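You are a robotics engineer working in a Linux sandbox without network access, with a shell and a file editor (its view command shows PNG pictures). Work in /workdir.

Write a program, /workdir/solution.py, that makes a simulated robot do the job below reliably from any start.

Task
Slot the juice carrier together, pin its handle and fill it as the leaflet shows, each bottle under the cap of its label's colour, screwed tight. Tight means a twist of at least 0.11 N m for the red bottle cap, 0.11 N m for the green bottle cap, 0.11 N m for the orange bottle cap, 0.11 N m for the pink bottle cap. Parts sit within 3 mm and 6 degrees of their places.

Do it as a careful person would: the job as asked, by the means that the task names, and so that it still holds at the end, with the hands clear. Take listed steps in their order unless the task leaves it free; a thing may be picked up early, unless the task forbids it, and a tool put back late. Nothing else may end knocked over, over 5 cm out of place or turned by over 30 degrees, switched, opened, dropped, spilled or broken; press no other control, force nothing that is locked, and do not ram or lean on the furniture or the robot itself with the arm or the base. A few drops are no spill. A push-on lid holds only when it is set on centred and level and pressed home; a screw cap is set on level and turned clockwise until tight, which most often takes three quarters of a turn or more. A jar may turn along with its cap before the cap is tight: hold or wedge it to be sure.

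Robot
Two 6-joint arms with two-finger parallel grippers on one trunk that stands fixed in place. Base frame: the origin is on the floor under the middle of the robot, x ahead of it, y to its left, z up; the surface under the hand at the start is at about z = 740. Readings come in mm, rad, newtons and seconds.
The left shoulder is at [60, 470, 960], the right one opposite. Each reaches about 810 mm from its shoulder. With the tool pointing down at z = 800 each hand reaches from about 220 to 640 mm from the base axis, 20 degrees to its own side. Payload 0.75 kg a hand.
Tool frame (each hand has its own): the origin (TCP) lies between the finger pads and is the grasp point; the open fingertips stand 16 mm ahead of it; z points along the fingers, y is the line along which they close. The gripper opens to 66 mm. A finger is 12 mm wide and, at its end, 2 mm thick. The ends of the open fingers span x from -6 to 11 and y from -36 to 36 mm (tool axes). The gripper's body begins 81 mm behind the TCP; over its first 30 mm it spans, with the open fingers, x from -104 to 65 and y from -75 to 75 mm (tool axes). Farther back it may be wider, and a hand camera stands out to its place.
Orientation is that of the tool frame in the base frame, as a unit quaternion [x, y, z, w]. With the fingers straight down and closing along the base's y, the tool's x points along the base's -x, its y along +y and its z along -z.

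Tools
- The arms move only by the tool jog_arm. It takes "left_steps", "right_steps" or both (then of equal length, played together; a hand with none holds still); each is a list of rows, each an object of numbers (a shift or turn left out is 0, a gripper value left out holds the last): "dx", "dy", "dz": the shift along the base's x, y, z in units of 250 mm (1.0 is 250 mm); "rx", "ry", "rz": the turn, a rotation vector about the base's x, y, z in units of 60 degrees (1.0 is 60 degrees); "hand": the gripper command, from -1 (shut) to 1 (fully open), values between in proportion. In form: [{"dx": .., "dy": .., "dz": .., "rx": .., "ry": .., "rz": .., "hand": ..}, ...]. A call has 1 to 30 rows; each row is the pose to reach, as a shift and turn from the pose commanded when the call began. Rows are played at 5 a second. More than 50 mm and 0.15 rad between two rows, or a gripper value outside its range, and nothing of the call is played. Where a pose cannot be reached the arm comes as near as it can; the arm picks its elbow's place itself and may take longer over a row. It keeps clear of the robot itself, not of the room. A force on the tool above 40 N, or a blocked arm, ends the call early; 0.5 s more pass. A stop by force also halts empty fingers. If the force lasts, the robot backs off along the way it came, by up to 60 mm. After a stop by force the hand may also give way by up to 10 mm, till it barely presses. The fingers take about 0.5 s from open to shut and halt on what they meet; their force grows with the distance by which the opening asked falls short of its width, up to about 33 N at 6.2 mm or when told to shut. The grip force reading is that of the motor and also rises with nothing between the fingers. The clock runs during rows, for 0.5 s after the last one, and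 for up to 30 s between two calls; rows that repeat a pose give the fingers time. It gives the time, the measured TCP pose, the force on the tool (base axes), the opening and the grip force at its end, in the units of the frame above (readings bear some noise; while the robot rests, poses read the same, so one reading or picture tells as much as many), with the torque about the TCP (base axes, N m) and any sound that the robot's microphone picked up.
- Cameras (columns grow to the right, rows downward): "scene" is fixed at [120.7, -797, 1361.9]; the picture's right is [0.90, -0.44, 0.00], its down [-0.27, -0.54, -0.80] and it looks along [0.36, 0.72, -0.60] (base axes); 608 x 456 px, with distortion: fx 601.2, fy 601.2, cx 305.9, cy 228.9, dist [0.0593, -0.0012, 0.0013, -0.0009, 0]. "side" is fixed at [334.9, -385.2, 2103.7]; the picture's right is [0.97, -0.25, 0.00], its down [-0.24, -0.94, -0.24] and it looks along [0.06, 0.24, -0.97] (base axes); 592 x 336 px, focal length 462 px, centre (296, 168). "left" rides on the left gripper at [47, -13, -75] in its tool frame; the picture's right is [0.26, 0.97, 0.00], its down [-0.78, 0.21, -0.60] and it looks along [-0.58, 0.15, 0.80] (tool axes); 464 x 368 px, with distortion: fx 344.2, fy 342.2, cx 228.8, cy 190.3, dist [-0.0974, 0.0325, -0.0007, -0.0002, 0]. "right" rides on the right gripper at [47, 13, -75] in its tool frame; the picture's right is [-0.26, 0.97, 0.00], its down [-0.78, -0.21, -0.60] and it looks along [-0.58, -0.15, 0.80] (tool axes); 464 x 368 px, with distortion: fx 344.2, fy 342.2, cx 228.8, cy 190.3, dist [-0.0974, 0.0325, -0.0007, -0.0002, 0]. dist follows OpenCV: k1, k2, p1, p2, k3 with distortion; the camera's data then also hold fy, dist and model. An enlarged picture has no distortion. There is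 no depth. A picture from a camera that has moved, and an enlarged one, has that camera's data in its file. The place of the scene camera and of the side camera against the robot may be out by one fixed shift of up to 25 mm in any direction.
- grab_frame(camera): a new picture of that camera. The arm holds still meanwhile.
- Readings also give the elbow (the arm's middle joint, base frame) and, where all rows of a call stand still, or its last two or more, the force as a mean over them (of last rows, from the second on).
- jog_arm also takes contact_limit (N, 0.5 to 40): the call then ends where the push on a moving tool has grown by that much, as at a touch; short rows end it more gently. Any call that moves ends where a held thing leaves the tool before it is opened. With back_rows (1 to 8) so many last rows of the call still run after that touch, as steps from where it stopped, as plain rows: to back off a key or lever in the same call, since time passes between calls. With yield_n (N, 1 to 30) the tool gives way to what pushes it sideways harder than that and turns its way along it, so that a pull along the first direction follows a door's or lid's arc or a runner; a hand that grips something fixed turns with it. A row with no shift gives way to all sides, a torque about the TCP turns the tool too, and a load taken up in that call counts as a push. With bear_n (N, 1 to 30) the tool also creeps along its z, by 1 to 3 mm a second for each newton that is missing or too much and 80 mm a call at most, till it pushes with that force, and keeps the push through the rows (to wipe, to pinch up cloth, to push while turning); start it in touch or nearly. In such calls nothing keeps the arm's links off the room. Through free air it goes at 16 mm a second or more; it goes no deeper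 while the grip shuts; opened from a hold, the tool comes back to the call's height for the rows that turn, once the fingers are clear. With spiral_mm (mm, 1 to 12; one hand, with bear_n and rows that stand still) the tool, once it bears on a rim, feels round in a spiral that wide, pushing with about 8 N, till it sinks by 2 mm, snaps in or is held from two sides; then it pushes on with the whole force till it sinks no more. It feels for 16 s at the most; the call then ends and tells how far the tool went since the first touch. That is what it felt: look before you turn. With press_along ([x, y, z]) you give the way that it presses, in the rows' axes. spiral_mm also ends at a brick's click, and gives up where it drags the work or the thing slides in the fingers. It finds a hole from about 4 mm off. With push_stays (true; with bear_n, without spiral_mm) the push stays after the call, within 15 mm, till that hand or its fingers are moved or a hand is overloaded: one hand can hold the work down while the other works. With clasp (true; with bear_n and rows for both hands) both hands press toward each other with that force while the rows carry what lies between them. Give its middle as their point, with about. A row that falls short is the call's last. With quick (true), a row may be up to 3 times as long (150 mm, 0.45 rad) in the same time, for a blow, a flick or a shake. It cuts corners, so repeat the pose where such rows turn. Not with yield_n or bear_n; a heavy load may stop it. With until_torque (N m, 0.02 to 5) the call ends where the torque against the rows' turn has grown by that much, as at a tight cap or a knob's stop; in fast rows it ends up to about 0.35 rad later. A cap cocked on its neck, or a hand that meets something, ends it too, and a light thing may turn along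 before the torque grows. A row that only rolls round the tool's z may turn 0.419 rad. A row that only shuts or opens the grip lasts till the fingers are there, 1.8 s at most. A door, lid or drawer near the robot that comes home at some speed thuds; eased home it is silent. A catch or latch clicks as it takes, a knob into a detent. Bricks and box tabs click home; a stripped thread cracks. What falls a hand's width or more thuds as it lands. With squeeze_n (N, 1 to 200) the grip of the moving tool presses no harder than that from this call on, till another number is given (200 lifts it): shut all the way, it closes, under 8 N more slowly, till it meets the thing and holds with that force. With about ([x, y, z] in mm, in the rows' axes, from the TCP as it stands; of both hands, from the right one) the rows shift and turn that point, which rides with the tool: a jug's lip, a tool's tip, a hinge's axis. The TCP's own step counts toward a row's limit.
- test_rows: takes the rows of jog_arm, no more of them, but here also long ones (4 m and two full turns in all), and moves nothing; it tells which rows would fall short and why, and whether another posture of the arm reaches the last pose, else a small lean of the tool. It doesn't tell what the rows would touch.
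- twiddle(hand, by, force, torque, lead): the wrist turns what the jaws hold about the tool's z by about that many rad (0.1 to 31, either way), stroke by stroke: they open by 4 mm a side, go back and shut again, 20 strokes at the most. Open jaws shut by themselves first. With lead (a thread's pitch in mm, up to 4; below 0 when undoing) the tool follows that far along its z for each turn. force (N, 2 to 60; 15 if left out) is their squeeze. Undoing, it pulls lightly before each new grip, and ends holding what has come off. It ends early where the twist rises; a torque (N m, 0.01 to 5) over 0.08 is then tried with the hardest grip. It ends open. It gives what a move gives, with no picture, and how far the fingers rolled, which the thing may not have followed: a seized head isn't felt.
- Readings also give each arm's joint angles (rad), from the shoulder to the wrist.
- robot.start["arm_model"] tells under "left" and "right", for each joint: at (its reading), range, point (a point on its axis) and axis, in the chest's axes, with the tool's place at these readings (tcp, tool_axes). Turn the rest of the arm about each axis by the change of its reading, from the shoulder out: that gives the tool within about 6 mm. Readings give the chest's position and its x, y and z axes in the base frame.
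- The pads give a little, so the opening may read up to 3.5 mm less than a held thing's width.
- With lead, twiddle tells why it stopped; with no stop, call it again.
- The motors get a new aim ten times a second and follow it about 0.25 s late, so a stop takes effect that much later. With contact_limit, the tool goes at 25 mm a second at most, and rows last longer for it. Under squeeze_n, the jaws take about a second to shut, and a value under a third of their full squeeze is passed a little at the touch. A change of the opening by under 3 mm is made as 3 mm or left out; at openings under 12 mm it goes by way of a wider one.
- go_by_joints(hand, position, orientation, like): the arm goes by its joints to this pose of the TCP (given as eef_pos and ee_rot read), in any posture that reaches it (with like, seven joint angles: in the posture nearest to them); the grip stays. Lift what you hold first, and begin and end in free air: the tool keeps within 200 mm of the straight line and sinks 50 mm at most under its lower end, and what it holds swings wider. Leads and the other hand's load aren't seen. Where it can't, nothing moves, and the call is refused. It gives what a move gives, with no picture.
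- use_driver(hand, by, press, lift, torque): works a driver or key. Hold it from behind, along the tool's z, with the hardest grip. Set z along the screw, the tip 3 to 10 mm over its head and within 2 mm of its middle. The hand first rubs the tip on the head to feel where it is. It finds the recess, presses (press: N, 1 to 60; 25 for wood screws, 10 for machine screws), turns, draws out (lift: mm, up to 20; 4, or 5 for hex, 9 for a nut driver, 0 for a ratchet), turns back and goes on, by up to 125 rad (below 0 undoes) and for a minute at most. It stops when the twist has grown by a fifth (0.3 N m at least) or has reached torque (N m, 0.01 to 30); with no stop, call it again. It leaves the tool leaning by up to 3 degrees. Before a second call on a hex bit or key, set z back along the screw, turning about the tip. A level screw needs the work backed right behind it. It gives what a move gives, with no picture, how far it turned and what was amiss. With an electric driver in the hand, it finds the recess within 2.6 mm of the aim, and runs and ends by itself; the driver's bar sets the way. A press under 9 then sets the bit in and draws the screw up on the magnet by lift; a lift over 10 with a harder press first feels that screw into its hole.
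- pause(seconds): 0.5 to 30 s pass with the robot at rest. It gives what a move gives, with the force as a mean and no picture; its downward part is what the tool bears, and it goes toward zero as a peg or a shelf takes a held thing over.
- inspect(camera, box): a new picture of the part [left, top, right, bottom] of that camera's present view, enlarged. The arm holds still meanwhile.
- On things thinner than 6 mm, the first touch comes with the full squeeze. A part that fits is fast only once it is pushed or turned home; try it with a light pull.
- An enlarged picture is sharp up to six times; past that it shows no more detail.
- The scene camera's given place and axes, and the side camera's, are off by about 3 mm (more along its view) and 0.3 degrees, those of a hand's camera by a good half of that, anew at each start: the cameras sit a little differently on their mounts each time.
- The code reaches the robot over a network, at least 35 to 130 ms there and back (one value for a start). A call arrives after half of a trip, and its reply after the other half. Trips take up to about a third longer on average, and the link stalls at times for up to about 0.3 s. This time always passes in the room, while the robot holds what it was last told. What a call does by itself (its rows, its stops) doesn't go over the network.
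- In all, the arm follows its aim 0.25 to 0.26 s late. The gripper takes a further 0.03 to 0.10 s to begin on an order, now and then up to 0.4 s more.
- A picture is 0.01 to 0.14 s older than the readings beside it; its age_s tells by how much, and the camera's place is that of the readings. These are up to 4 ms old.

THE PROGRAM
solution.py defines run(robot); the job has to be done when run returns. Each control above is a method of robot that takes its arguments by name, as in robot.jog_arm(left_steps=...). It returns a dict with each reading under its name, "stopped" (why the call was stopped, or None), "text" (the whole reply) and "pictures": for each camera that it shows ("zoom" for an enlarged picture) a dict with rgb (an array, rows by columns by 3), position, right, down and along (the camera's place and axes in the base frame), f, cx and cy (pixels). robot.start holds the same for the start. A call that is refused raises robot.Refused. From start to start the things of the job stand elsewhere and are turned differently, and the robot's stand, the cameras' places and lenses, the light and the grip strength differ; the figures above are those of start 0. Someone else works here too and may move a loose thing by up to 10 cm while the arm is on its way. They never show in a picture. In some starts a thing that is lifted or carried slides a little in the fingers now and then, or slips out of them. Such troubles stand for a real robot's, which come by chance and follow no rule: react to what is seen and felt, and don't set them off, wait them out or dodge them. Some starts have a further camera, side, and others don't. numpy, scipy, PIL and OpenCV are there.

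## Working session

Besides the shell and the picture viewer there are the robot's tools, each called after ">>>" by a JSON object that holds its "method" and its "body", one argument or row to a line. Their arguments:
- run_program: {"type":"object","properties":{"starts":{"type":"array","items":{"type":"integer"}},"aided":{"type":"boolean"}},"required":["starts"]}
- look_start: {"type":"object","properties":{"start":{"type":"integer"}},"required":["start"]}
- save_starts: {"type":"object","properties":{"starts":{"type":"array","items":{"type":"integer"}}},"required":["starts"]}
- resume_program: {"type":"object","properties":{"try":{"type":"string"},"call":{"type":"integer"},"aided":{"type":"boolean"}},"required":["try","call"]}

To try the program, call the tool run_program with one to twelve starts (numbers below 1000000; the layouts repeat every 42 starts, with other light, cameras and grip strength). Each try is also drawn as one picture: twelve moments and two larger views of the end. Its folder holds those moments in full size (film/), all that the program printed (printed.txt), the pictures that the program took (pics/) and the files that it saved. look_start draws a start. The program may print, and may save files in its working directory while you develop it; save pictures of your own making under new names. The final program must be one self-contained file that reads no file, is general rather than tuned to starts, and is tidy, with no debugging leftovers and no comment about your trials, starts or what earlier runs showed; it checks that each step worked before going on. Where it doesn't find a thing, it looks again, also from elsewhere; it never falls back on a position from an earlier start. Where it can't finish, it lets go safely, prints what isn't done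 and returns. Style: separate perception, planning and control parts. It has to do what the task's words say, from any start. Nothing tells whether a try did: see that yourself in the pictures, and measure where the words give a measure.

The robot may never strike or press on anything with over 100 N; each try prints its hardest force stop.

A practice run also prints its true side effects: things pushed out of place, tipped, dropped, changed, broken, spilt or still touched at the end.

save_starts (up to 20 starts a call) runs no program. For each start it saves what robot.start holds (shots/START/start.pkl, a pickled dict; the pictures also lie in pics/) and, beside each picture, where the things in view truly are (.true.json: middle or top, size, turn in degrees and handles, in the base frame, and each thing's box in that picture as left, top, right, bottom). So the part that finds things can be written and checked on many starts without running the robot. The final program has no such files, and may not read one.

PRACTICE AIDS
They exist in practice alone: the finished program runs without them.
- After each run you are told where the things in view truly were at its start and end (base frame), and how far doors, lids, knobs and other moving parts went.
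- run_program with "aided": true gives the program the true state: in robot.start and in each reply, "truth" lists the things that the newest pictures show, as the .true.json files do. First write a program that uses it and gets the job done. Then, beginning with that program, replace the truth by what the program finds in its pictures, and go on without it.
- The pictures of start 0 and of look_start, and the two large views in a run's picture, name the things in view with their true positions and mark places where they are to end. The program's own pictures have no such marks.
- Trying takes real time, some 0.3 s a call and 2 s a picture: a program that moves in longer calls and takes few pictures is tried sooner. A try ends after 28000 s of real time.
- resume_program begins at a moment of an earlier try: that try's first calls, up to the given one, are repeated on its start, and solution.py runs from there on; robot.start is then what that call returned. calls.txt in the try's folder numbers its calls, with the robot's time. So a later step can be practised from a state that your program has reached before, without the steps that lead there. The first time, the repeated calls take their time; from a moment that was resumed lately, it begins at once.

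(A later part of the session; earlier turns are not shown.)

```bash
cd /workdir && cat src/h_job.py
```

```text
from g_skills import *
# ======================================================================== the job

SURVEY = {'left': [(470, 330, .1, .25, 430), (590, 120, .45, .35, 450), (420, 20, .75, .2, 430), (270, 150, .9, 0, 400)],
          'right': [(400, 430, 0, .2, 430), (610, 320, .2, .35, 450), (560, 100, .5, .3, 450), (390, 60, .8, .15, 430),
                    (270, 220, .8, 0, 400)]}
STOCK = [(kind, colour) for kind in ROUND for colour in CELLS] + [('pin', None)] * 2
ATTEMPTS = 5


class Job(Worker):
    """The steps of the leaflet, each one checked."""

    def __init__(self, robot):
        super().__init__(robot)
        self.tours = 0

    def steps(self):
        """What is to be done, in order: (description, method, arguments)."""
        steps = [('finding the things', self.survey), ('bringing the floor within reach', self.prepare)]
        for k, (kind, place) in enumerate(BOARD_PLACES):
            steps.append((f'slotting in board {k + 1} ({kind})', self.fit_board, kind, place))
        for k, place in enumerate(PIN_PLACES):
            steps.append((f'bringing the hole for pin {k + 1} within reach', self.prepare))
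            steps.append((f'pushing pin {k + 1} home', self.fit_pin, place))
        steps.append(('bringing the cells within reach', self.prepare))
        steps += [(f'standing the {colour} bottle in its cell', self.fit_bottle, colour) for colour in CELLS]
        for colour in CELLS:
            steps += [(f'screwing the {colour} cap on', self.fit_cap, colour),
                      (f'tightening the {colour} cap', self.tighten_cap, colour)]
        steps += [(f'centring the {colour} bottle', self.centre_bottle, colour) for colour in CELLS]
        steps += [('setting the pins right', self.check_pins), ('checking the bottles', self.check_bottles)]
        return steps + [('taking the hands away', self.retire)]

    def carry_out(self, step, *arguments):
        """Does a step, setting things right and beginning anew as long as it goes wrong."""
        trouble = None
        for attempt in range(ATTEMPTS):
            try:
                if trouble:
                    self.recover(trouble, attempt)
                return step(*arguments)
            except Trouble as error:
                note('TROUBLE', attempt, repr(error), DEV['n'], traceback.extract_tb(error.__traceback__)[-2][2:3], traceback.extract_tb(error.__traceback__)[-1][2:3])  #dbg
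                trouble = error
        raise trouble

    def recover(self, trouble, attempt):
        held = self.busy and self.busy.held
        self.get_clear(keep=held and held.kind in BOARDS and attempt % 3)
        if self.scene:
            self.relocate(self.scene.carrier)
            if isinstance(trouble, Missing) and trouble.thing is not self.scene.carrier:
                self.reclaim(trouble.thing)
            if isinstance(trouble, OutOfReach):
                self.get_clear()
                self.prepare(leave=True)

    def give_up(self):
        """Sets down what is in the hand and takes the hands away, as far as that can be done."""
        for _ in range(3):
            try:
                return self.get_clear()
            except Trouble as trouble:
                print(f'Could not get clear: {trouble}.')

    # -------------------------------------------------------------------- getting to know the scene

    def sight_floor(self, views):
        """Adds what some views show of the bare floor to the calibration; gives how many of them agree."""
        count = len(self.calibration.sightings)
        for view in views:
            fit = fit_floor(self.eyes.place(view), flat(*self.calibration.place))
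            note('calib', view.camera, fit and fit.match)  #dbg
            if fit:
                self.calibration.add(view, fit)
        misses = self.calibration.solve()[count:]
        note('misses', misses, self.calibration.place)  #dbg
        return np.sum(misses < 3)

    def calibrate(self, arm):
        """Looks at the floor from many sides, and reads those pictures again once the arm's errors are known."""
        views = []
        for view in self.tour(arm, plan_calibration(arm.chain, np.r_[self.calibration.place[:2], TABLE + DECK], 8)):
            self.sight_floor([view])
            views.append(view)
        for _ in range(4):
            self.calibration.forget(arm.side)
            agreeing = self.sight_floor(views)
            if agreeing == len(views):
                break
        if agreeing < 5:
            raise Trouble(f'the {arm.side} hand could not be calibrated')
        return views

    def tour(self, arm, postures):
        """Pictures from the hand's camera at each of the postures, the nearest one first."""
        postures = [q for q in postures if np.isfinite(q).all()]
        while postures:
            self.go(arm, postures.pop(np.argmin([np.abs(q - arm.q).max() for q in postures])))
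            yield self.eyes.snap(arm.side)

    def survey_postures(self, arm):
        """Postures that between them show all of the table, from other sides each time."""
        s, swerve = SIDES[arm.side], (0, .4, -.4, .2, -.2)[self.tours // 2 % 5]
        self.tours += 1
        return [arm.chain.solve(arm.chain.looking_at(np.array([x, -s * y, TABLE + 10]), (azimuth + swerve) * s,
                                                     tilt + abs(swerve) / 4, distance))
                for x, y, azimuth, tilt, distance in SURVEY[arm.side]]

    def survey(self):
        """Calibrates arms and cameras on the carrier's floor and finds all things."""
        self.calibration.reset()
        eyes = [view.given[:3, 3] for view in self.eyes.wide.values()]
        for arm in self.arms.values():
            arm.rest = plan_rest(arm.chain, eyes)
            arm.jump(arm.rest)
        views = self.eyes.overview()
        for arm in self.arms.values():
            views += self.tour(arm, self.survey_postures(arm))
        floor = find_floor(views)
        if floor is None:
            raise Trouble('the floor of the carrier is not to be seen')
        self.calibration.place = np.r_[floor[:2, 3], yaw_of(floor)]
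        closer = self.calibrate(self.arms['right']) + self.calibrate(self.arms['left'])
        self.retire()
        self.sight_floor(self.eyes.close_ups(apply(flat(*self.calibration.place), SHAPES['floor'].corners), margin=35))
        views = [self.eyes.place(view) for view in views if self.calibration.count(view.camera)]
        closer = [self.eyes.place(view) for view in closer]
        try:
            self.scene = self.take_stock(views, closer)
        except Trouble:
            for arm in self.arms.values():
                views += self.tour(arm, self.survey_postures(arm))
            self.scene = self.take_stock(views, closer)
        self.eyes.wide = {camera: view for camera, view in self.eyes.wide.items() if self.calibration.count(camera)}

    def take_stock(self, views, closer):
        things = [Thing('floor', flat(*self.calibration.place))]
        rack = find_rack(views + closer, solids(things))
        if not rack:
            raise Trouble('the rack of boards is not to be seen')
        things += rack
        things += filter(None, [find_leaflet(views, solids(things))])
        views = views + closer
        for kind, colour in STOCK:
            thing, sure = find_loose(views, kind, colour, solids(things))
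            note('found', thing, sure, thing and thing.T[:2, 3])  #dbg
            if sure < .3:
                raise Trouble(f'a {kind} is not to be seen')
            things.append(thing)
        label = label_side(views, things[0].T, solids(things))
        note('label', label)  #dbg
        if label < 0:
            things[0].T = things[0].T @ spin(Z * np.pi)
        front, left = find_table(views, things)
        things += find_strangers(views, things) + [Thing('stand', flat(0, 0))]
        dump(self, 'stock', views[:2], [Fit(t.shape, t.T, spread(0, 0)) for t in things], [])  #dbg
        return Scene(things, front, left)

    def searches(self, point):
        """More and more pictures of the table round a point, and at last of all of it, each with its area."""
        self.retire()
        point, others = np.r_[point[:2], TABLE + 10], self.obstacles(self.arms['right'])
        area, points = around(shift(point), 130), point + np.vstack([ring(r, 0) for r in (50, 110)])
        yield self.eyes.overview() + self.eyes.close_ups(points, margin=30), area
        sights = []
        for arm in sorted(self.arms.values(), key=lambda arm: np.linalg.norm(arm.chain.shoulder - point)) * 2:
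            T = plan_view(arm.chain, point, points, 110, others, sights)
            if T is not None:
                self.go(arm, arm.chain.solve(T))
                sights.append(unit(point - (T @ arm.chain.mount)[:3, 3]))
                yield [self.eyes.snap(arm.side)], area
        for arm in self.arms.values():
            yield list(self.tour(arm, self.survey_postures(arm))), WORK_AREA

    def relocate(self, thing):
        """Looks for a thing that is not where it was."""
        others, views = self.scene.solids([thing] + self.scene.cargo * (thing is self.scene.carrier)), []
        for more, area in self.searches(thing.T[:3, 3]):
            views += more
            if thing.loose:
                found, sure = find_loose(views, thing.kind, thing.colour, others, area)
                T = found.T if sure > .42 else None
            else:
                fit = locate(views, thing, others, (4.5, 16, 120) if thing is self.scene.carrier else (4.5, 16))
                T, sure = resting(thing, fit.T) if fit.match > MATCH[thing.kind] else None, fit.match
            dump(self, f'relocate {thing}', more[:3], [] if T is None else [Fit(thing.shape, T, spread(0, 0))], [thing.T], sure=sure)  #dbg
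            if T is not None:
                self.scene.move(thing, T)
                return
        raise Trouble(f'the {thing} is nowhere to be seen')

    def reclaim(self, thing):
        """Looks on the table for a thing that has gone missing; failing that it may be where it was bound for."""
        self.scene.unload(thing)
        thing.T = thing.home
        try:
            self.relocate(thing)
        except Trouble:
            if thing.bound_for is None:
                raise
            thing.T = self.scene.carrier.T @ thing.bound_for
            self.scene.load(thing)

    def refresh(self):
        """Makes sure by the fixed cameras that the loose things still stand where they stood."""
        views = self.eyes.overview()
        for thing in self.scene.loose([arm.held for arm in self.arms.values()]):
            others = self.scene.solids([thing])
            clear = [view for view in views if view.sees(thing.points(), others).mean() > .85]
            if clear and colour_at(clear, thing, thing.T, others) < .15:
                note('moved?', thing, [v.camera for v in clear])  #dbg
                self.relocate(thing)

    # -------------------------------------------------------------------- moving things

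    def park(self, thing, takers=tuple(SIDES), keep_out=None, sweeps=(), grip=None, depth=0):
        """Sets a loose thing aside, where one of the takers can fetch it."""
        def berth():
            found = plan_parking(self.scene, self.chains, thing, takers, keep_out, sweeps, grip)
            if not found:
                raise OutOfReach(f'there is no room to set the {thing} down')
            return found

        keep_out = keep_out or Thing('carrier', self.scene.carrier.T).hulls()
        self.let_go(self.transfer(thing, berth, None, keep_out, depth + 1))

    def make_way(self, sweeps, but, keep_out=None, depth=0):
        """Sets aside one loose thing that is in the hand's way; tells whether there was any."""
        blockers = in_the_way(sweeps, self.scene.loose(but))
        if blockers:
            keep_out = keep_out or Thing('carrier', self.scene.carrier.T).hulls()
            self.park(blockers[0], keep_out=keep_out, sweeps=sweeps, depth=depth)
        return bool(blockers)

    def transfer(self, thing, berth_of, host, keep_out=None, depth=0):
        """Brings a thing to its berth, clearing the way or changing hands if need be; gives the arm that holds it."""
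        arm = self.busy_with(thing)
        if arm:
            berth = berth_of()
            plan = plan_transfer(self.scene, {arm.side: arm.chain}, thing, berth, inv(arm.in_hand))
            if plan:
                self.put(plan, berth, host)
                return arm
            self.put_back(arm)
        for _ in range(7):
            berth = berth_of()
            plan = plan_transfer(self.scene, self.chains, thing, berth)
            note('plan', thing, plan and (plan.side, plan.cost, lean_of(plan.grip @ DOWN) / DEG, plan.opening, plan.short, in_the_way(plan.sweeps, self.scene.loose([thing]))))  #dbg
            if plan is None:
                takers = takers_of(self.scene, self.chains, thing, berth)
                if not (takers and thing.loose) or depth:
                    raise OutOfReach(f'the place for the {thing} is out of reach')
                self.park(thing, takers, grip=berth.grips and berth.grips[0][0])
            elif depth > 1 or not self.make_way(plan.sweeps, [thing], keep_out, depth):
                thing.home, thing.bound_for = thing.T, host and inv(self.scene.carrier.T) @ plan.goal @ plan.turn
                if self.take(thing, plan):
                    self.put(plan, berth, host)
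                    return self.arms[plan.side]
                self.relocate(thing)
        raise Trouble(f'no way was found to move the {thing}')

    def reach(self, paths, widths, costs, but):
        """Chooses among ways to work at the carrier and clears the chosen one; gives the arm and the choice."""
        for _ in range(5):
            plan = plan_reach(self.scene, self.chains, paths, widths, costs, but)
            note('reach', plan and plan[:3])  #dbg
            if plan is None:
                break
            if not self.make_way(plan.sweeps, but):
                return self.arms[plan.side], plan.choice
        raise OutOfReach(f'the {but[0]} cannot be reached')

    def clear_site(self, site, keep_out=()):
        """Sets aside, as far as there is room, the things that the carrier would shut in at a site."""
        for thing in trapped(self.scene, self.chains, site):
            note('trapped', thing)  #dbg
            try:
                self.park(thing, keep_out=Thing('carrier', site).hulls() + list(keep_out))
            except OutOfReach:
                continue

    def move_carrier(self, site, jobs, margin):
        """Slides the carrier to a site, near enough for some jobs; tells whether there was a way."""
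        scene, cleared, near = self.scene, False, (8, 5)
        for _ in range(10):
            here = scene.carrier.T
            within = all(np.isfinite(job_cost(scene, self.chains, here[None], job)) for job in jobs)
            if alike(site, here, *near) and within:
                self.clear_site(here)
                return True
            plan = None if alike(site, here, 2, 1) else plan_drag(scene, self.chains, site, margin)
            note('drag plan', plan and (plan.side, plan.cost, len(plan.sites), plan.blockers))  #dbg
            if plan is None:
                break
            swept = [hull.moved(T) for T in plan.sites[::3] for hull in footprint(12)]
            if plan.blockers:
                self.park(plan.blockers[0], keep_out=swept + Thing('carrier', site).hulls(), sweeps=plan.sweeps)
            elif not cleared:
                self.clear_site(site, swept)
                cleared = True
            elif not self.drag(plan):
                self.relocate(scene.carrier)
            elif alike(site, plan.sites[-1], 2, 1):
                near = (20, 8)
        return False

    # -------------------------------------------------------------------- the steps of the leaflet

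    def prepare(self, leave=False):
        """Brings the carrier to where the coming steps are within reach, if that is worth it or must be."""
        self.refresh()
        now, *later = jobs_ahead(self.scene, self.chains)
        margin = 45 if self.scene.all('handle') else 25
        for jobs in [now, now[:4]][:1 + (len(now) > 4)]:
            for site in rank_sites(self.scene, self.chains, jobs, later, margin, leave):
                note('site', len(jobs), site[:2, 3], yaw_of(site) / DEG, 'from', self.scene.carrier.T[:2, 3], yaw_of(self.scene.carrier.T) / DEG)  #dbg
                try:
                    if self.move_carrier(site, jobs, margin):
                        return
                except OutOfReach:
                    continue
        raise Trouble('the carrier cannot be brought within reach')

    def bring(self, part, host, place):
        """Takes a part to its place against a host, unless it is in the carrier already."""
        if part not in self.scene.cargo:
            if not self.busy_with(part):
                self.refresh()
            arm = self.transfer(part, lambda: berth_for(part.kind, host.T, place), host)
            self.scene.load(part)
            self.let_go(arm)

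    def misfit(self, part, place):
        """Looks at a part in the carrier; gives its twist from its place."""
        if not self.busy:
            self.watch(part)
        at = self.seating(self.busy, part)[1]
        off = min((untwist(inv(place @ turn) @ at) for turn in likenesses(part.kind)), key=lambda x: abs(x[5]))
        note('MISFIT', part, off)  #dbg
        return off

    def watch(self, thing):
        """Brings a hand's camera to where it sees a thing."""
        points = thing.points()
        for arm in sorted(self.arms.values(), key=lambda arm: np.linalg.norm(arm.chain.shoulder - points[0])):
            T = plan_view(arm.chain, points.mean(0), points, 50, self.scene.solids([thing]))
            if T is not None:
                return self.go(arm, arm.chain.solve(T))
        raise Trouble(f'there is no view of the {thing}')

    def fit_board(self, kind, place):
        board = self.scene.first(kind)
        self.bring(board, self.scene.carrier, place)
        for _ in range(4):
            off = self.misfit(board, place)
            if np.linalg.norm(off[:3]) < 2.2 and np.linalg.norm(off[3:]) < 3.5 * DEG:
                return self.scene.build_in(board, place)
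            paths, costs = tap_paths(board)
            arm, choice = self.reach(paths, (0, 0, 0), costs, [board])
            self.tap(arm, paths[choice])
        raise Trouble(f'the {kind} board does not sit in its place')

    def fit_pin(self, place):
        scene = self.scene
        berth = berth_for('pin', scene.carrier.T, place)

        def cost(pin):
            plan = pin.loose and plan_transfer(scene, self.chains, pin, berth)
            return plan.cost if plan else np.inf if pin.loose else -1

        pin = min(scene.pins_left(), key=cost)
        self.bring(pin, scene.carrier, place)
        self.seat_pin(pin, place)
        scene.pinned.append(pin)

    def seat_pin(self, pin, place):
        """Works a pin that is in its hole till it is home and square; tells whether it was so already."""
        above = 3.7
        for attempt in range(6):
            off = self.misfit(pin, place)
            if off[0] < -3.5 or off[0] < -2 and attempt > 2:
                paths, widths, costs = squeeze_paths(place)
                arm, choice = self.reach(self.scene.carrier.T @ paths, widths, costs, [pin])
                above = self.squeeze(arm, pin, place, choice, above)
            elif off[0] < -2 or abs(off[3]) > 4 * DEG:
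                paths, widths, costs = square_paths(place)
                arm, choice = self.reach(self.scene.carrier.T @ paths, widths, costs, [pin])
                self.roll(arm, pin, place, paths[choice])
            else:
                return attempt == 0
        raise Trouble('the pin does not sit in its place')

    def check_pins(self):
        """Sets the pins right, which the work on the bottles shakes round, till each has stayed so."""
        for turn in range(6):
            pin = self.scene.pinned[turn % 2]
            self.watch(pin)
            if self.seat_pin(pin, PIN_PLACES[turn % 2]) and turn:
                return
        raise Trouble('the pins do not stay square')

    def fit_bottle(self, colour):
        bottle = self.scene.first('bottle', colour)
        self.bring(bottle, self.scene.carrier, CELLS[colour])
        off = self.misfit(bottle, CELLS[colour])
        if np.abs(off[:2]).max() > 6 or abs(off[2]) > 3:
            raise Trouble(f'the {bottle} does not stand in its cell')
        bottle.T = self.scene.carrier.T @ CELLS[colour] @ shift(*off[:2], 0)

    def view_cap(self, colour, down=False):
        """Looks at a cap, which may be known to be screwed down, from where it can be turned.

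        Gives the arm and the plan for that, and the poses of the cell and of the cap as this arm sees them.
        """
        bottle, cap = self.scene.first('bottle', colour), self.scene.first('cap', colour)
        if down:
            cap.T = bottle.T @ shift(0, 0, CAP_DOWN)
        plan = plan_strokes(self.scene, self.chains, bottle, cap)
        if plan is None:
            raise OutOfReach(f'the {cap} cannot be turned')
        arm = self.arms[plan.side]
        above = flat(*cap.T[:2, 3], plan.start - plan.sweep / 2, cap.T[2, 3]) @ plan.rim @ shift(0, 0, -APPROACH)
        self.hover(arm, above, RIM_OPENING + 3)
        carrier, at = self.seating(arm, cap, down)
        bottle.T[:2, 3] = cap.T[:2, 3]
        DEV['colour'] = colour  #dbg
        note('cap at', at[:3, 3] - CELLS[colour][:3, 3] - Z * CAP_DOWN, lean_of(at) / DEG, 'strokes', plan.side, plan.cost, lean_of(plan.rim @ DOWN) / DEG, plan.sweep / DEG)  #dbg
        spy_cap(self, arm, 'view')  #dbg
        return arm, plan, carrier @ CELLS[colour], carrier @ at

    def fit_cap(self, colour):
        cap = self.scene.first('cap', colour)
        self.bring(cap, self.scene.first('bottle', colour), shift(0, 0, CAP_SET))
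        arm, plan, cell, seen = self.view_cap(colour)
        self.run_down(arm, plan, seen[:3, 3], RUN_DOWN)
        arm, plan, cell, seen = self.view_cap(colour)
        if (inv(cell) @ seen)[2, 3] > CAP_DOWN + 2.3 or lean_of(seen) > 8 * DEG:
            raise Trouble(f'the {cap} does not screw down')

    def tighten_cap(self, colour):
        """Stands the bottle in the outer corner of its cell, which keeps it from tipping, and wrings its cap."""
        bottle, cap = self.scene.first('bottle', colour), self.scene.first('cap', colour)
        arm, plan, cell, seen = self.view_cap(colour, down=True)
        outward = self.scene.carrier.T[:3, :3] @ (np.sign(CELLS[colour][:3, 3]) * [1, 1, 0])
        corner = cell[:3, 3] + 3.5 * outward
        self.nudge(arm, plan, seen[:3, 3], corner)
        cap.T[:2, 3] = bottle.T[:2, 3] = corner[:2]
        self.tighten(arm, plan, bottle, cap, unit(outward))

    def centre_bottle(self, colour):
        for tolerance in (1.2, 1.4, 1.7, 2.0, 2.0):
            arm, plan, cell, seen = self.view_cap(colour, down=True)
            if np.linalg.norm((seen - cell)[:2, 3]) < tolerance:
                return
            self.nudge(arm, plan, seen[:3, 3], cell[:3, 3])
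            self.scene.first('bottle', colour).T[:2, 3] = cell[:2, 3]
        raise Trouble(f'the {colour} bottle does not stand in the middle of its cell')

    def check_bottles(self):
        """Centres again the bottles that the work on the pins has shaken out of place."""
        for colour, cell in CELLS.items():
            cap = self.scene.first('cap', colour)
            self.watch(cap)
            off = (self.seating(self.busy, cap, upright=True)[1] - cell)[:2, 3]
            note('CHECK', colour, off)  #dbg
            if np.linalg.norm(off) > 2.2:
                self.centre_bottle(colour)


def run(robot):
    job = Job(robot)
    steps, undone = job.steps(), []
    for k, (description, step, *arguments) in enumerate(steps):
        try:
            job.carry_out(step, *arguments)
        except Trouble as trouble:
            print(f'Gave up {description}: {trouble}.')
            job.give_up()
            if step not in (job.tighten_cap, job.centre_bottle, job.check_pins, job.check_bottles):
                undone += [description for description, *_ in steps[k:]]
                break
            undone.append(description)
    print(f'Not done: {", ".join(undone)}.' if undone else 'The carrier is built, pinned, filled and capped.')
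```

```bash
cd /workdir && cat src/g_skills.py
```

```text
from f_control import *
# ======================================================================== skills

IN_HAND_DOUBT = {'cross': spread([2, .4, 2], [1.2, 2.5, .7]), 'side': spread([2, .4, 2], [1.2, 2.5, .7]),
                 'handle': spread([2, .4, 2], [1, 2, .7]), 'pin': spread([1.5, .4, 1.2], [1, 1.5, 1]),
                 'bottle': spread([1.5, .4, 2], [1.2, 3, 0]), 'cap': spread([1.5, .4, 1.5], [2, 3, 0])}
FLOOR_DOUBT = spread([3, 3, 1.2], [.2, .2, 2])
# How things may sit in the carrier: the twists to try, and the doubt that is then left.
SEATS = {'board': ([0, 0, steps(14, 2) + 8, 0, steps(.09, .03), 0], spread(2, 2)),
         'pin': ([steps(12, 1.5), 0, 0, steps(.3, .1), 0, 0], spread([2, .3, .3], [8, 1, .7])),
         'bottle': ([steps(4, 2), steps(4, 2), 0, 0, 0, 0], spread([2, 2, .7], 0)),
         'cap': ([steps(8, 2), steps(8, 2), steps(4, 2), 0, 0, 0], spread([2.5, 2.5, 1.5], [2, 2, 0])),
         'upright': ([steps(8, 2), steps(8, 2), 0, 0, 0, 0], spread([2.5, 2.5, .3], 0))}
RUN_DOWN = 600 * DEG    # the turn that takes a cap down its thread with some to spare
TIGHT = .11             # N m that a cap has to take
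WRING = .28             # N m at which a stroke is ended
SQUASH = .7             # how far a pressed cap and the fingertips give


class Worker:
    """Both arms and the cameras at work on a scene."""

    def __init__(self, robot):
        self.link, self.calibration = Link(robot), Calibration()
        self.arms = {side: Arm(self.link, side, self.calibration) for side in SIDES}
        self.eyes = Eyes(self.link, self.arms, self.calibration)
        self.scene = None
        self.busy = None            # the arm that is over the table

    @property
    def chains(self):
        return self.calibration.chains

    def busy_with(self, thing):
        """The arm that holds a thing, if any."""
        return next((arm for arm in self.arms.values() if arm.held is thing), None)

    def obstacles(self, arm):
        if self.scene:
            return self.scene.solids([arm.held])
        leaflet = SHAPES['leaflet'].hulls[0].corners * [1, 3, 1]
        return [block((150, 900), (-700, 700), (TABLE, TABLE + 145), 50), Hull.round(apply(flat(575, 0), leaflet), 50)]

    # -------------------------------------------------------------------- travel

    def go(self, arm, q):
        """Takes an arm to joint angles by a clear way, once the other one is at rest."""
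        if self.busy not in (None, arm):
            self.retire()
        parts = gripper(arm.width) + ([h.moved(arm.in_hand) for h in arm.held.shape.hulls] if arm.held else [])
        upright = arm.in_hand[:3, 2] if arm.held and arm.held.kind == 'bottle' else None
        if not np.isfinite(q).all():
            raise Trouble('a pose is out of reach')
        corners = plan_route(arm.chain, arm.q, q, parts, self.obstacles(arm), arm.rest, upright)
        if corners is None:
            raise Trouble('there is no clear way for the hand')
        self.busy = arm
        stopped = corners and arm.travel(corners, 28 if arm.held else 42)
        if stopped:
            raise Trouble(f'the {arm.side} arm was stopped on its way: {stopped}')
        self.resume(arm)

    def hover(self, arm, T, opening):
        """Takes the open hand to a pose."""
        if self.busy not in (None, arm):
            self.retire()
        near = self.busy and clearance(gripper(max(opening, arm.width)), arm.T, self.obstacles(arm)) < 4
        if not near:
            arm.grip(opening)
        self.go(arm, arm.chain.solve(T))
        if near:
            arm.grip(opening)

    def retire(self):
        """Folds the arm that is over the table back to its rest."""
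        if self.busy:
            self.go(self.busy, self.busy.rest)
            self.busy = None

    def draw_back(self, arm, distance=APPROACH):
        """Pulls the empty hand back along its fingers, as far as the arm's reach allows."""
        start = arm.chain.tool(arm.target)
        for back, up in ((distance, 0), (distance * .7, 0), (distance * .3, distance * .5), (0, distance * .6)):
            T = shift(Z * up) @ start @ shift(0, 0, -back)
            if np.isfinite(arm.chain.solve(T)).all():
                arm.glide(between(start, T, .3), 4, free=False)
                arm.glide(T, 12, free=False)
                break
        self.resume(arm)

    def resume(self, arm):
        """Gets an arm that has been stopped back in step with the robot's aim, once it is in free air."""
        if not arm.in_step and not arm.held and clearance(gripper(arm.width), arm.T, self.obstacles(arm)) > 8:
            arm.jump(arm.q)
            note('resumed', DEV['t'], arm.miss(arm.chain.tool(arm.target)))  #dbg

    # -------------------------------------------------------------------- looking closely

    def views_of(self, arm, points, but=(), margin=12):
        return [self.eyes.snap(arm.side)] + self.eyes.close_ups(points, self.scene.solids(but), margin)

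    def sight(self, arm, thing):
        """Looks at a thing from where the hand is; gives its pose as this arm sees it, or None."""
        others = self.scene.solids([thing])
        views = self.views_of(arm, thing.points(), [thing])
        fit = locate(views, thing, others)
        colour = colour_at(views, thing, fit.T, others) if thing.loose else 1
        dump(self, f'sight {thing}', views, [fit], [thing.T], colour=colour)  #dbg
        return fit.T if fit.match > MATCH[thing.kind] and colour > .3 else None

    def sight_load(self, arm, host, goal):
        """Looks at the held thing and the host that it is to go into; gives the host's pose as this arm sees it."""
        thing = arm.held
        T = arm.T @ arm.in_hand
        views = self.views_of(arm, np.vstack([thing.points(T), thing.points(goal)]), [thing, host])
        others = self.scene.solids([thing, host])

        def fitted(T, at):
            fits = [Fit(thing.shape, T, IN_HAND_DOUBT[thing.kind])]
            if host:
                turns = [1, 1, 0] if host.kind in ROUND else [.3, .3, 1.2]
                fits.append(Fit(host.shape, at, spread([2.5, 2.5, 1.2], turns)))
            align(views, fits, others, 4)
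            return fits

        fits = fitted(T, host and host.T)
        if fits[0].match < .88 or host and fits[1].match < MATCH[host.kind] + .15:
            pads = apply(inv(arm.in_hand), [PAD, 0, TIP - 6])
            slid = seek(views, thing.shape, T, [steps(8, 2), 0, steps(10, 2), 0, steps(.3, .04), 0],
                        others + (host.hulls() if host else []), pads)
            again = fitted(slid, host and locate(views, host, others + [h.moved(slid) for h in thing.shape.hulls]).T)
            note('again', *[f.match for f in fits + again], untwist(inv(T) @ again[0].T))  #dbg
            fits = [b if b.match > a.match + .06 else a for a, b in zip(fits, again)]
        dump(self, f'load {thing}', views, fits, [T] + ([host.T] if host else []))  #dbg
        if fits[0].match < .4:
            raise Trouble(f'the {thing} is not where it was in the hand')
        arm.in_hand = inv(arm.T) @ fits[0].T
        if host and fits[1].match < MATCH[host.kind] - .05:
            raise Missing(host)
        return fits[-1].T

    def seating(self, arm, thing, upright=False):
        """Looks how a thing sits in the carrier, or only where it stands if it is known to be upright.

        Gives the carrier's pose as this arm sees it, and the thing's pose against the carrier.
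        """
        carrier = self.scene.carrier
        views = self.views_of(arm, thing.points(), [thing], 60 if upright else 12)
        others = self.scene.solids([thing, carrier])
        base = locate(views, carrier, others + thing.hulls())
        if base.match < MATCH['floor'] - .05:
            dump(self, f'no carrier {thing}', views, [base], [carrier.T])  #dbg
            raise Missing(carrier)
        axes, doubt = SEATS['upright' if upright else 'board' if thing.kind in BOARDS else thing.kind]
        if upright:
            base = Fit(SHAPES['empty'], flat(*base.T[:2, 3], yaw_of(base.T), base.T[2, 3]), FLOOR_DOUBT)

        def fitted(T):
            pair = [Fit(thing.shape, T, doubt), copy.copy(base)]
            align(views, pair, others, 2.5)
            return pair

        expected = base.T @ (thing.bound_for if thing.kind in BOARDS else inv(carrier.T) @ thing.T)
        sought = seek(views, thing.shape, expected, axes, others + [h.moved(base.T) for h in carrier.shape.hulls])
        fit, base = max(map(fitted, [sought, expected][:1 + (thing.kind in BOARDS)]), key=lambda pair: pair[0].match)
        dump(self, f'seat {thing}', views, [fit, base], [thing.T, carrier.T])  #dbg
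        self.scene.move_carrier(levelled(carrier, base.T))
        if fit.match < MATCH[thing.kind] - .1:
            raise Missing(thing)
        T = carrier.T @ inv(base.T) @ fit.T
        thing.T = levelled(thing, T) if upright else T
        return base.T, inv(base.T) @ fit.T

    # -------------------------------------------------------------------- taking and putting

    def close_in(self, arm, T):
        """Brings the open fingers down their own axis to a pose."""
        for back in (28, 16, 8, 3, 0):
            there = T @ shift(0, 0, -back)
            arm.glide(there, 6 if back > 10 else 3)
            if back == 16:
                arm.settle(there, 1.0, 2, T[:3, 2])
            if (there[:3, 3] - arm.T[:3, 3]) @ T[:3, 2] > (9 if back > 16 else 5):
                arm.glide(T @ shift(0, 0, -APPROACH), free=False)
                raise Trouble('the fingers met something on their way in')
        arm.settle(T, .9, 2)
        note('close_in miss', arm.miss(T) @ T[:3, :3])  #dbg

    def take(self, thing, plan):
        """Picks a thing up; False if it is no longer where it was."""
        arm = self.arms[plan.side]

        def tool(T, lean):
            return T @ plan.likeness @ leant(thing.kind, plan.grip, lean)

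        self.hover(arm, tool(thing.T, plan.lean) @ shift(0, 0, -APPROACH), plan.opening)
        seen = self.sight(arm, thing)
        if seen is None:
            return False
        thing.T = resting(thing, seen)
        self.close_in(arm, tool(seen, plan.lean))
        if plan.lean.any() and thing.kind in BOARDS:
            arm.glide(tool(seen, plan.lean / 4), 5, opening=10)
        arm.grip(0)
        note('width', arm.width)  #dbg
        off = untwist(plan.grip @ inv(arm.T) @ seen @ plan.likeness)
        thing.T = thing.T @ plan.likeness
        if not arm.holds(span_of(thing.kind, plan.grip)):
            raise Missing(thing)
        closing = np.abs(plan.grip[:3, 1])
        arm.held, arm.in_hand = thing, inv(plan.grip) @ twist(off * np.r_[1 - closing, closing])
        start = arm.chain.tool(arm.target)
        arm.glide(shift(Z * 12) @ start, 3, free=False)
        arm.glide(shift(Z * 25) @ start, 7)
        return True

    def advance(self, arm, way, mouth, stop, circle=0.0):
        """Moves the held thing along its way till it is there or held up; gives the distance that is left.

        It may go in circles through the mouth, so as to find it.
        """
        outward = unit(way(1)[:3, 3] - way(0)[:3, 3])

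        def left():
            return arm.miss(way(0)) @ outward

        distance = left()
        while distance > stop and left() - distance < 4:
            if circle and distance < mouth + 2.5:
                side = unit(np.cross(outward, Z if abs(outward[2]) < .7 else X))
                turns = [circle * min(1, k / 3, (22 - k) / 3) * rot(outward * k * .9) @ side for k in range(1, 23)]
                tools = [shift(off) @ way(d) for off, d in zip(turns, np.linspace(mouth, mouth - 5, len(turns)))]
                arm.follow(arm.chain.solve(np.array(tools)), False, exact=True)
                distance, circle = mouth - 5, 0
            else:
                distance = max(distance - (3 if distance > mouth - 6 else 5), stop)
                arm.glide(way(distance), 2, free=distance > mouth + 1.5)
            if distance > mouth - 6 or distance <= stop or left() - distance > 2: note('   adv', distance, left(), arm.miss(way(left())))  #dbg
        return left()

    def press(self, arm, force):
        """Pushes down with a force that grows and eases off again."""
        for share in (.5, 1, 0):
            arm.follow([arm.target] * 2, False, -Z * force * share)

    def put(self, plan, berth, host):
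        """Brings the held thing into its berth, which rides with a host or else is on the table."""
        arm = self.arms[plan.side]
        thing = arm.held
        place = inv(host.T) @ plan.goal if host else None
        goal = plan.goal

        def way(distance):
            return goal @ berth.offset(distance) @ plan.turn @ inv(arm.in_hand)

        def look():
            nonlocal goal
            seen = self.sight_load(arm, host, goal)
            if host:
                goal = seen @ place
                self.scene.move(host, levelled(host, seen))

        def enter(attempt):
            if host or attempt:
                arm.glide(way(berth.mouth + 6), 5)
                look()
            arm.glide(way(berth.mouth + 4), 4)
            arm.settle(way(berth.mouth + 4), .7, 3, unit(way(1)[:3, 3] - way(0)[:3, 3]))
            pinning = host and thing.kind == 'pin'
            circle = min(attempt + pinning, 2) * 1.3 if host else 0
            left = self.advance(arm, way, berth.mouth, plan.short, circle)
            if pinning:
                look()
                left = -(inv(goal) @ arm.T @ arm.in_hand)[0, 3] - 1.5
                note('pin off', (inv(goal) @ arm.T @ arm.in_hand)[:3, 3])  #dbg
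            if left > plan.short + 4.5:
                arm.glide(way(berth.mouth + 8), 4, free=False)
            return left <= plan.short + 4.5

        self.go(arm, arm.chain.solve(way(berth.distances[-1])))
        try:
            look()
            if not any(enter(attempt) for attempt in range(5)):
                raise Trouble(f'the {thing} does not go in')
        except Trouble:
            if arm.held:
                arm.glide(way(berth.distances[-1]), 4, free=False)
            raise
        if not plan.short and thing.kind != 'pin':
            self.press(arm, 4)
        thing.T = goal @ plan.turn if host else levelled(thing, arm.T @ arm.in_hand)

    def put_back(self, arm):
        """Returns the held thing to where it was taken from."""
        home = arm.held.T @ inv(arm.in_hand)
        self.go(arm, arm.chain.solve(shift(Z * 25) @ home))
        arm.settle(shift(Z * 20) @ home)
        self.advance(arm, lambda height: shift(Z * height) @ home, 14, 0)
        self.let_go(arm)

    def let_go(self, arm):
        arm.grip(arm.span + 6)
        arm.held = None
        self.draw_back(arm)

    def get_clear(self, keep=False):
        """Brings the working hand out of whatever it was at; what it holds, it keeps or puts back."""
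        arm = self.busy
        if arm and arm.held and not keep:
            self.put_back(arm)
        elif arm and not arm.held:
            if arm.width > arm.opening + 1.5:
                arm.grip(arm.width + 7)
            if clearance(gripper(arm.width), arm.T, self.obstacles(arm)) < 15:
                self.draw_back(arm)
        self.retire()

    # -------------------------------------------------------------------- pushing, squeezing, turning

    def tap(self, arm, path):
        """Presses a board down with the shut fingertips."""
        self.hover(arm, path[0], 0)
        arm.glide(path[1], 6)
        self.advance(arm, lambda distance: shift(0, 0, distance) @ path[2], 3, -12)
        self.press(arm, 8)
        arm.glide(path[0], 6, free=False)

    def squeeze(self, arm, pin, place, choice, above):
        """Pushes a pin home between the fingers, the far one on the back of the fork.

        The fingertips keep above the pin's axis, so as to let its end out; gives how far above they had best be.
        """
        def tool(span, height):
            return carrier @ squeezing(place, choice, FORK_Y - span / 2, height)

        carrier = self.scene.carrier.T
        self.hover(arm, tool(59, APPROACH), 66)
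        carrier, at = self.seating(arm, pin)
        span = FORK_Y - at[1, 3] + PIN_HEAD / 2
        note('span', span)  #dbg
        through = PIN_HEAD + PIN_SHAFT
        if span > through + 3:
            self.close_in(arm, tool(span, -2))
            arm.glide(tool(through, -2), 2, free=False, opening=through - 5, squeeze_n=30)
            arm.grip(through - 5, 30)
            note('squeezed', arm.width)  #dbg
            arm.grip(arm.width + 9)
        else:
            arm.grip(through + 9)
            self.close_in(arm, tool(through - 4, above))
        for _ in range(2):
            arm.glide(tool(through - 4, above), 3)
            arm.settle(tool(through - 4, above), .8, 2)
            arm.grip(PIN_SPAN - 7, 30)
            excess = arm.width - PIN_SPAN
            note('squeezed', arm.width, above, arm.miss(tool(through - 4, above)))  #dbg
            arm.grip(through + 7)
            above += 1.2 * np.sign(excess) * (abs(excess) > 1.6)
            if excess < 1.6:
                break
        self.draw_back(arm)
        pin.T = self.scene.carrier.T @ place @ rolled(place, PIN_ROLL)
        return above

    def roll(self, arm, pin, place, path):
        """Takes a pin by its head, rolls it square and moves it right home; the path is given against the carrier."""
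        self.hover(arm, self.scene.carrier.T @ path[0], 24)
        carrier, at = self.seating(arm, pin)
        grip = inv(place @ rolled(place, PIN_ROLL)) @ path[2]
        off = untwist(inv(place) @ at)
        roll = np.clip(off[3] * np.sign(place[0, 3]), 8 * DEG, 28 * DEG)
        note('roll', off)  #dbg
        self.close_in(arm, carrier @ place @ shift(np.clip(off[0], -4, 0), 0, 0) @ rolled(place, roll) @ grip)
        arm.grip(0)
        note('width', arm.width)  #dbg
        arm.glide(carrier @ place @ grip, 8, free=False)
        arm.grip(20)
        self.draw_back(arm)
        pin.T = self.scene.carrier.T @ place

    def swing(self, arm, axis, grip, start, end, step=7 * DEG, **options):
        """Carries a grip round an upright axis from one yaw to another."""
        yaws = np.linspace(start, end, int(abs(end - start) / step) + 2)
        tools = np.array([flat(*axis[:2], yaw, axis[2]) @ grip for yaw in np.r_[yaws, end]])
        return arm.follow(arm.chain.solve(tools), **options)

    def grip_cap(self, arm):
        arm.grip(0)
        if not arm.holds(THICKNESS['cap']):
            raise Trouble('the fingers missed the cap')

    def run_down(self, arm, plan, axis, turn):
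        """Turns a cap by its rim, stroke by stroke, pressing the bottle on its floor."""
        start, end, lowest = plan.start, plan.start - plan.sweep, axis[2] - 3.5
        self.close_in(arm, flat(*axis[:2], (start + end) / 2, axis[2]) @ plan.rim)
        for stroke in range(round(turn / plan.sweep)):
            self.swing(arm, axis, plan.rim, end if stroke else (start + end) / 2, start)
            self.grip_cap(arm)
            self.swing(arm, axis, plan.rim, start, end, free=False, push=-Z * 9)
            arm.follow([arm.target] * 2, False)
            arm.grip(RIM_OPENING)
            axis = np.r_[axis[:2], max(axis[2] - THREAD * plan.sweep, lowest)]
            spy_cap(self, arm, f'rim {stroke}')  #dbg
        self.swing(arm, axis, plan.rim, end, (start + end) / 2)
        self.draw_back(arm)

    def nudge(self, arm, plan, axis, goal):
        """Lifts a bottle a little by its cap, which is at an axis, and sets it down with its foot at a goal."""
        tool = flat(*axis[:2], plan.start - plan.sweep / 2, axis[2]) @ plan.rim
        self.close_in(arm, tool)
        self.grip_cap(arm)
        foot = axis - Z * CAP_DOWN
        arm.in_hand = shift(apply(inv(arm.T), foot) * [1, 0, 1])
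        arm.held = Thing('cap', shift(foot))
        there = pose(tool[:3, :3], np.r_[goal[:2], foot[2]]) @ inv(arm.in_hand)
        try:
            arm.glide(shift(Z * 10) @ tool, 3, free=False)
            arm.glide(shift(Z * 10) @ there, 3)
            arm.glide(shift(Z * 2) @ there, 2)
            arm.settle(shift(Z * 2) @ there, .7, 3)
            note('nudge miss', arm.miss(shift(Z * 2) @ there), 'by', goal[:2] - axis[:2])  #dbg
        except Missing:
            raise Trouble('the bottle slipped out of the fingers') from None
        finally:
            arm.held = None
            arm.grip(RIM_OPENING)
        self.draw_back(arm)
        spy_cap(self, arm, 'nudged')  #dbg

    def wring(self, arm, plan, grip, axis, push):
        """One stroke with the fingertips pressed on a cap's top, which pins the bottle to its floor.

        Gives the height of the cap, the twist (N m) that the wrist met, and how far the hand was drawn back.
        """
        sweep = min(plan.sweep, 36 * DEG)
        start = plan.start - (plan.sweep - sweep) / 2

        def tool(yaw, up=0):
            return flat(*axis[:2], yaw, axis[2] + up) @ grip

        arm.glide(tool(start + 5 * DEG, 7), 12)
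        arm.glide(tool(start, 4), 4)
        arm.settle(tool(start, 4), .8, 2, Z)
        idle = arm.twist
        arm.glide(tool(start), 2, free=False)
        if arm.follow([arm.target] * 7, False, np.outer([.2, .4, .6, .8, .9, 1, 1], push)):
            arm.glide(tool(start, 7), 3)
            return None
        height = axis[2] + arm.miss(tool(start))[2]
        stopped = self.swing(arm, axis, grip, start, start - sweep, 3 * DEG, free=False, push=push, exact=True,
                             until_torque=WRING)
        met = WRING if stopped and 'torque' in stopped else idle - arm.twist
        yaw = yaw_of(arm.T @ inv(grip))
        drawn = -arm.miss(tool(yaw)) @ rot(Z * yaw)[:, 0]
        note('   wring', height, idle, met, stopped and stopped[:50], 'drawn', drawn, arm.miss(tool(yaw)), np.array(self.link.readings[arm.side + '_ft_force']))  #dbg
        arm.glide(tool(yaw, 7), 2.5, free=False)
        return height, met, drawn

    def tighten(self, arm, plan, bottle, cap, towards):
        """Wrings a cap till it sinks no more and resists.

        A hand that is drawn back or forth bears more on one fingertip, and is rocked so as to even that out.
        """
        arm.grip(TOP_OPENING)
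        force, rock, level, heights, twists = 18.0, .8 * DEG, None, [], []
        for _ in range(14):
            seen = self.sight(arm, cap)
            if seen is None:
                raise Trouble(f'the {cap} is not to be seen on its bottle')
            cap.T[:2, 3] = bottle.T[:2, 3] = seen[:2, 3]
            level = level or seen[2, 3]
            result = self.wring(arm, plan, rocked(plan.top, rock), np.r_[seen[:2, 3], level], (.2 * towards - Z) * force)
            spy_cap(self, arm, f'top {force} {level:.1f} rock {rock / DEG:.1f}')  #dbg
            if result is None:
                force -= 2
                continue
            height, met, drawn = result
            heights.append(height)
            twists.append(met)
            level += np.clip(height + SQUASH - level, -1.5, 1.5)
            rock = np.clip(rock + np.clip(.2 * drawn, -1.2, 1.2) * DEG, -3 * DEG, 4 * DEG)
            steady = len(heights) > 3 and np.mean(heights[-4:-2]) - np.mean(heights[-2:]) < .3
            if steady and np.sort(twists[-8:])[-2] > TIGHT + (.05 if len(twists) < 8 else 0):
                return self.draw_back(arm, 30)
        raise Trouble(f'the {cap} does not get tight')

    def drag(self, plan):
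        """Slides the carrier over the table, with its weight eased; False if it is not where it should be."""
        arm, carrier = self.arms[plan.side], self.scene.carrier
        self.hover(arm, carrier.T @ plan.grip @ shift(0, 0, -APPROACH), plan.opening)
        seen = self.sight(arm, carrier)
        if seen is None:
            return False
        self.close_in(arm, seen @ plan.grip)
        arm.grip(0)
        note('width', arm.width)  #dbg
        hold = inv(levelled(carrier, seen)) @ arm.T

        def reached():
            return levelled(carrier, arm.T @ inv(hold))

        site = aim = plan.sites[-1]
        eased = shift(2 * Z)
        stopped = arm.follow(arm.chain.solve(eased @ np.concatenate([plan.sites, [site]]) @ hold), False)
        for _ in range(2):
            note('drag', stopped, untwist(inv(site @ hold) @ arm.T))  #dbg
            aim = aim @ inv(reached()) @ site
            if stopped or alike(reached(), site, 3, 2) or not alike(aim, site, 20, 10) \
                    or not np.isfinite(arm.chain.solve(eased @ aim @ hold)).all():
                break
            stopped = arm.glide(eased @ aim @ hold, 4, free=False)
        arm.glide(reached() @ hold, 3, free=False)
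        self.press(arm, 4)
        note('dragged', stopped, untwist(inv(site @ hold) @ arm.T))  #dbg
        self.scene.move_carrier(reached())
        arm.grip(plan.opening)
        self.draw_back(arm)
        seen = self.sight(arm, carrier)
        if seen is not None:
            self.scene.move_carrier(levelled(carrier, seen))
        return seen is not None
```

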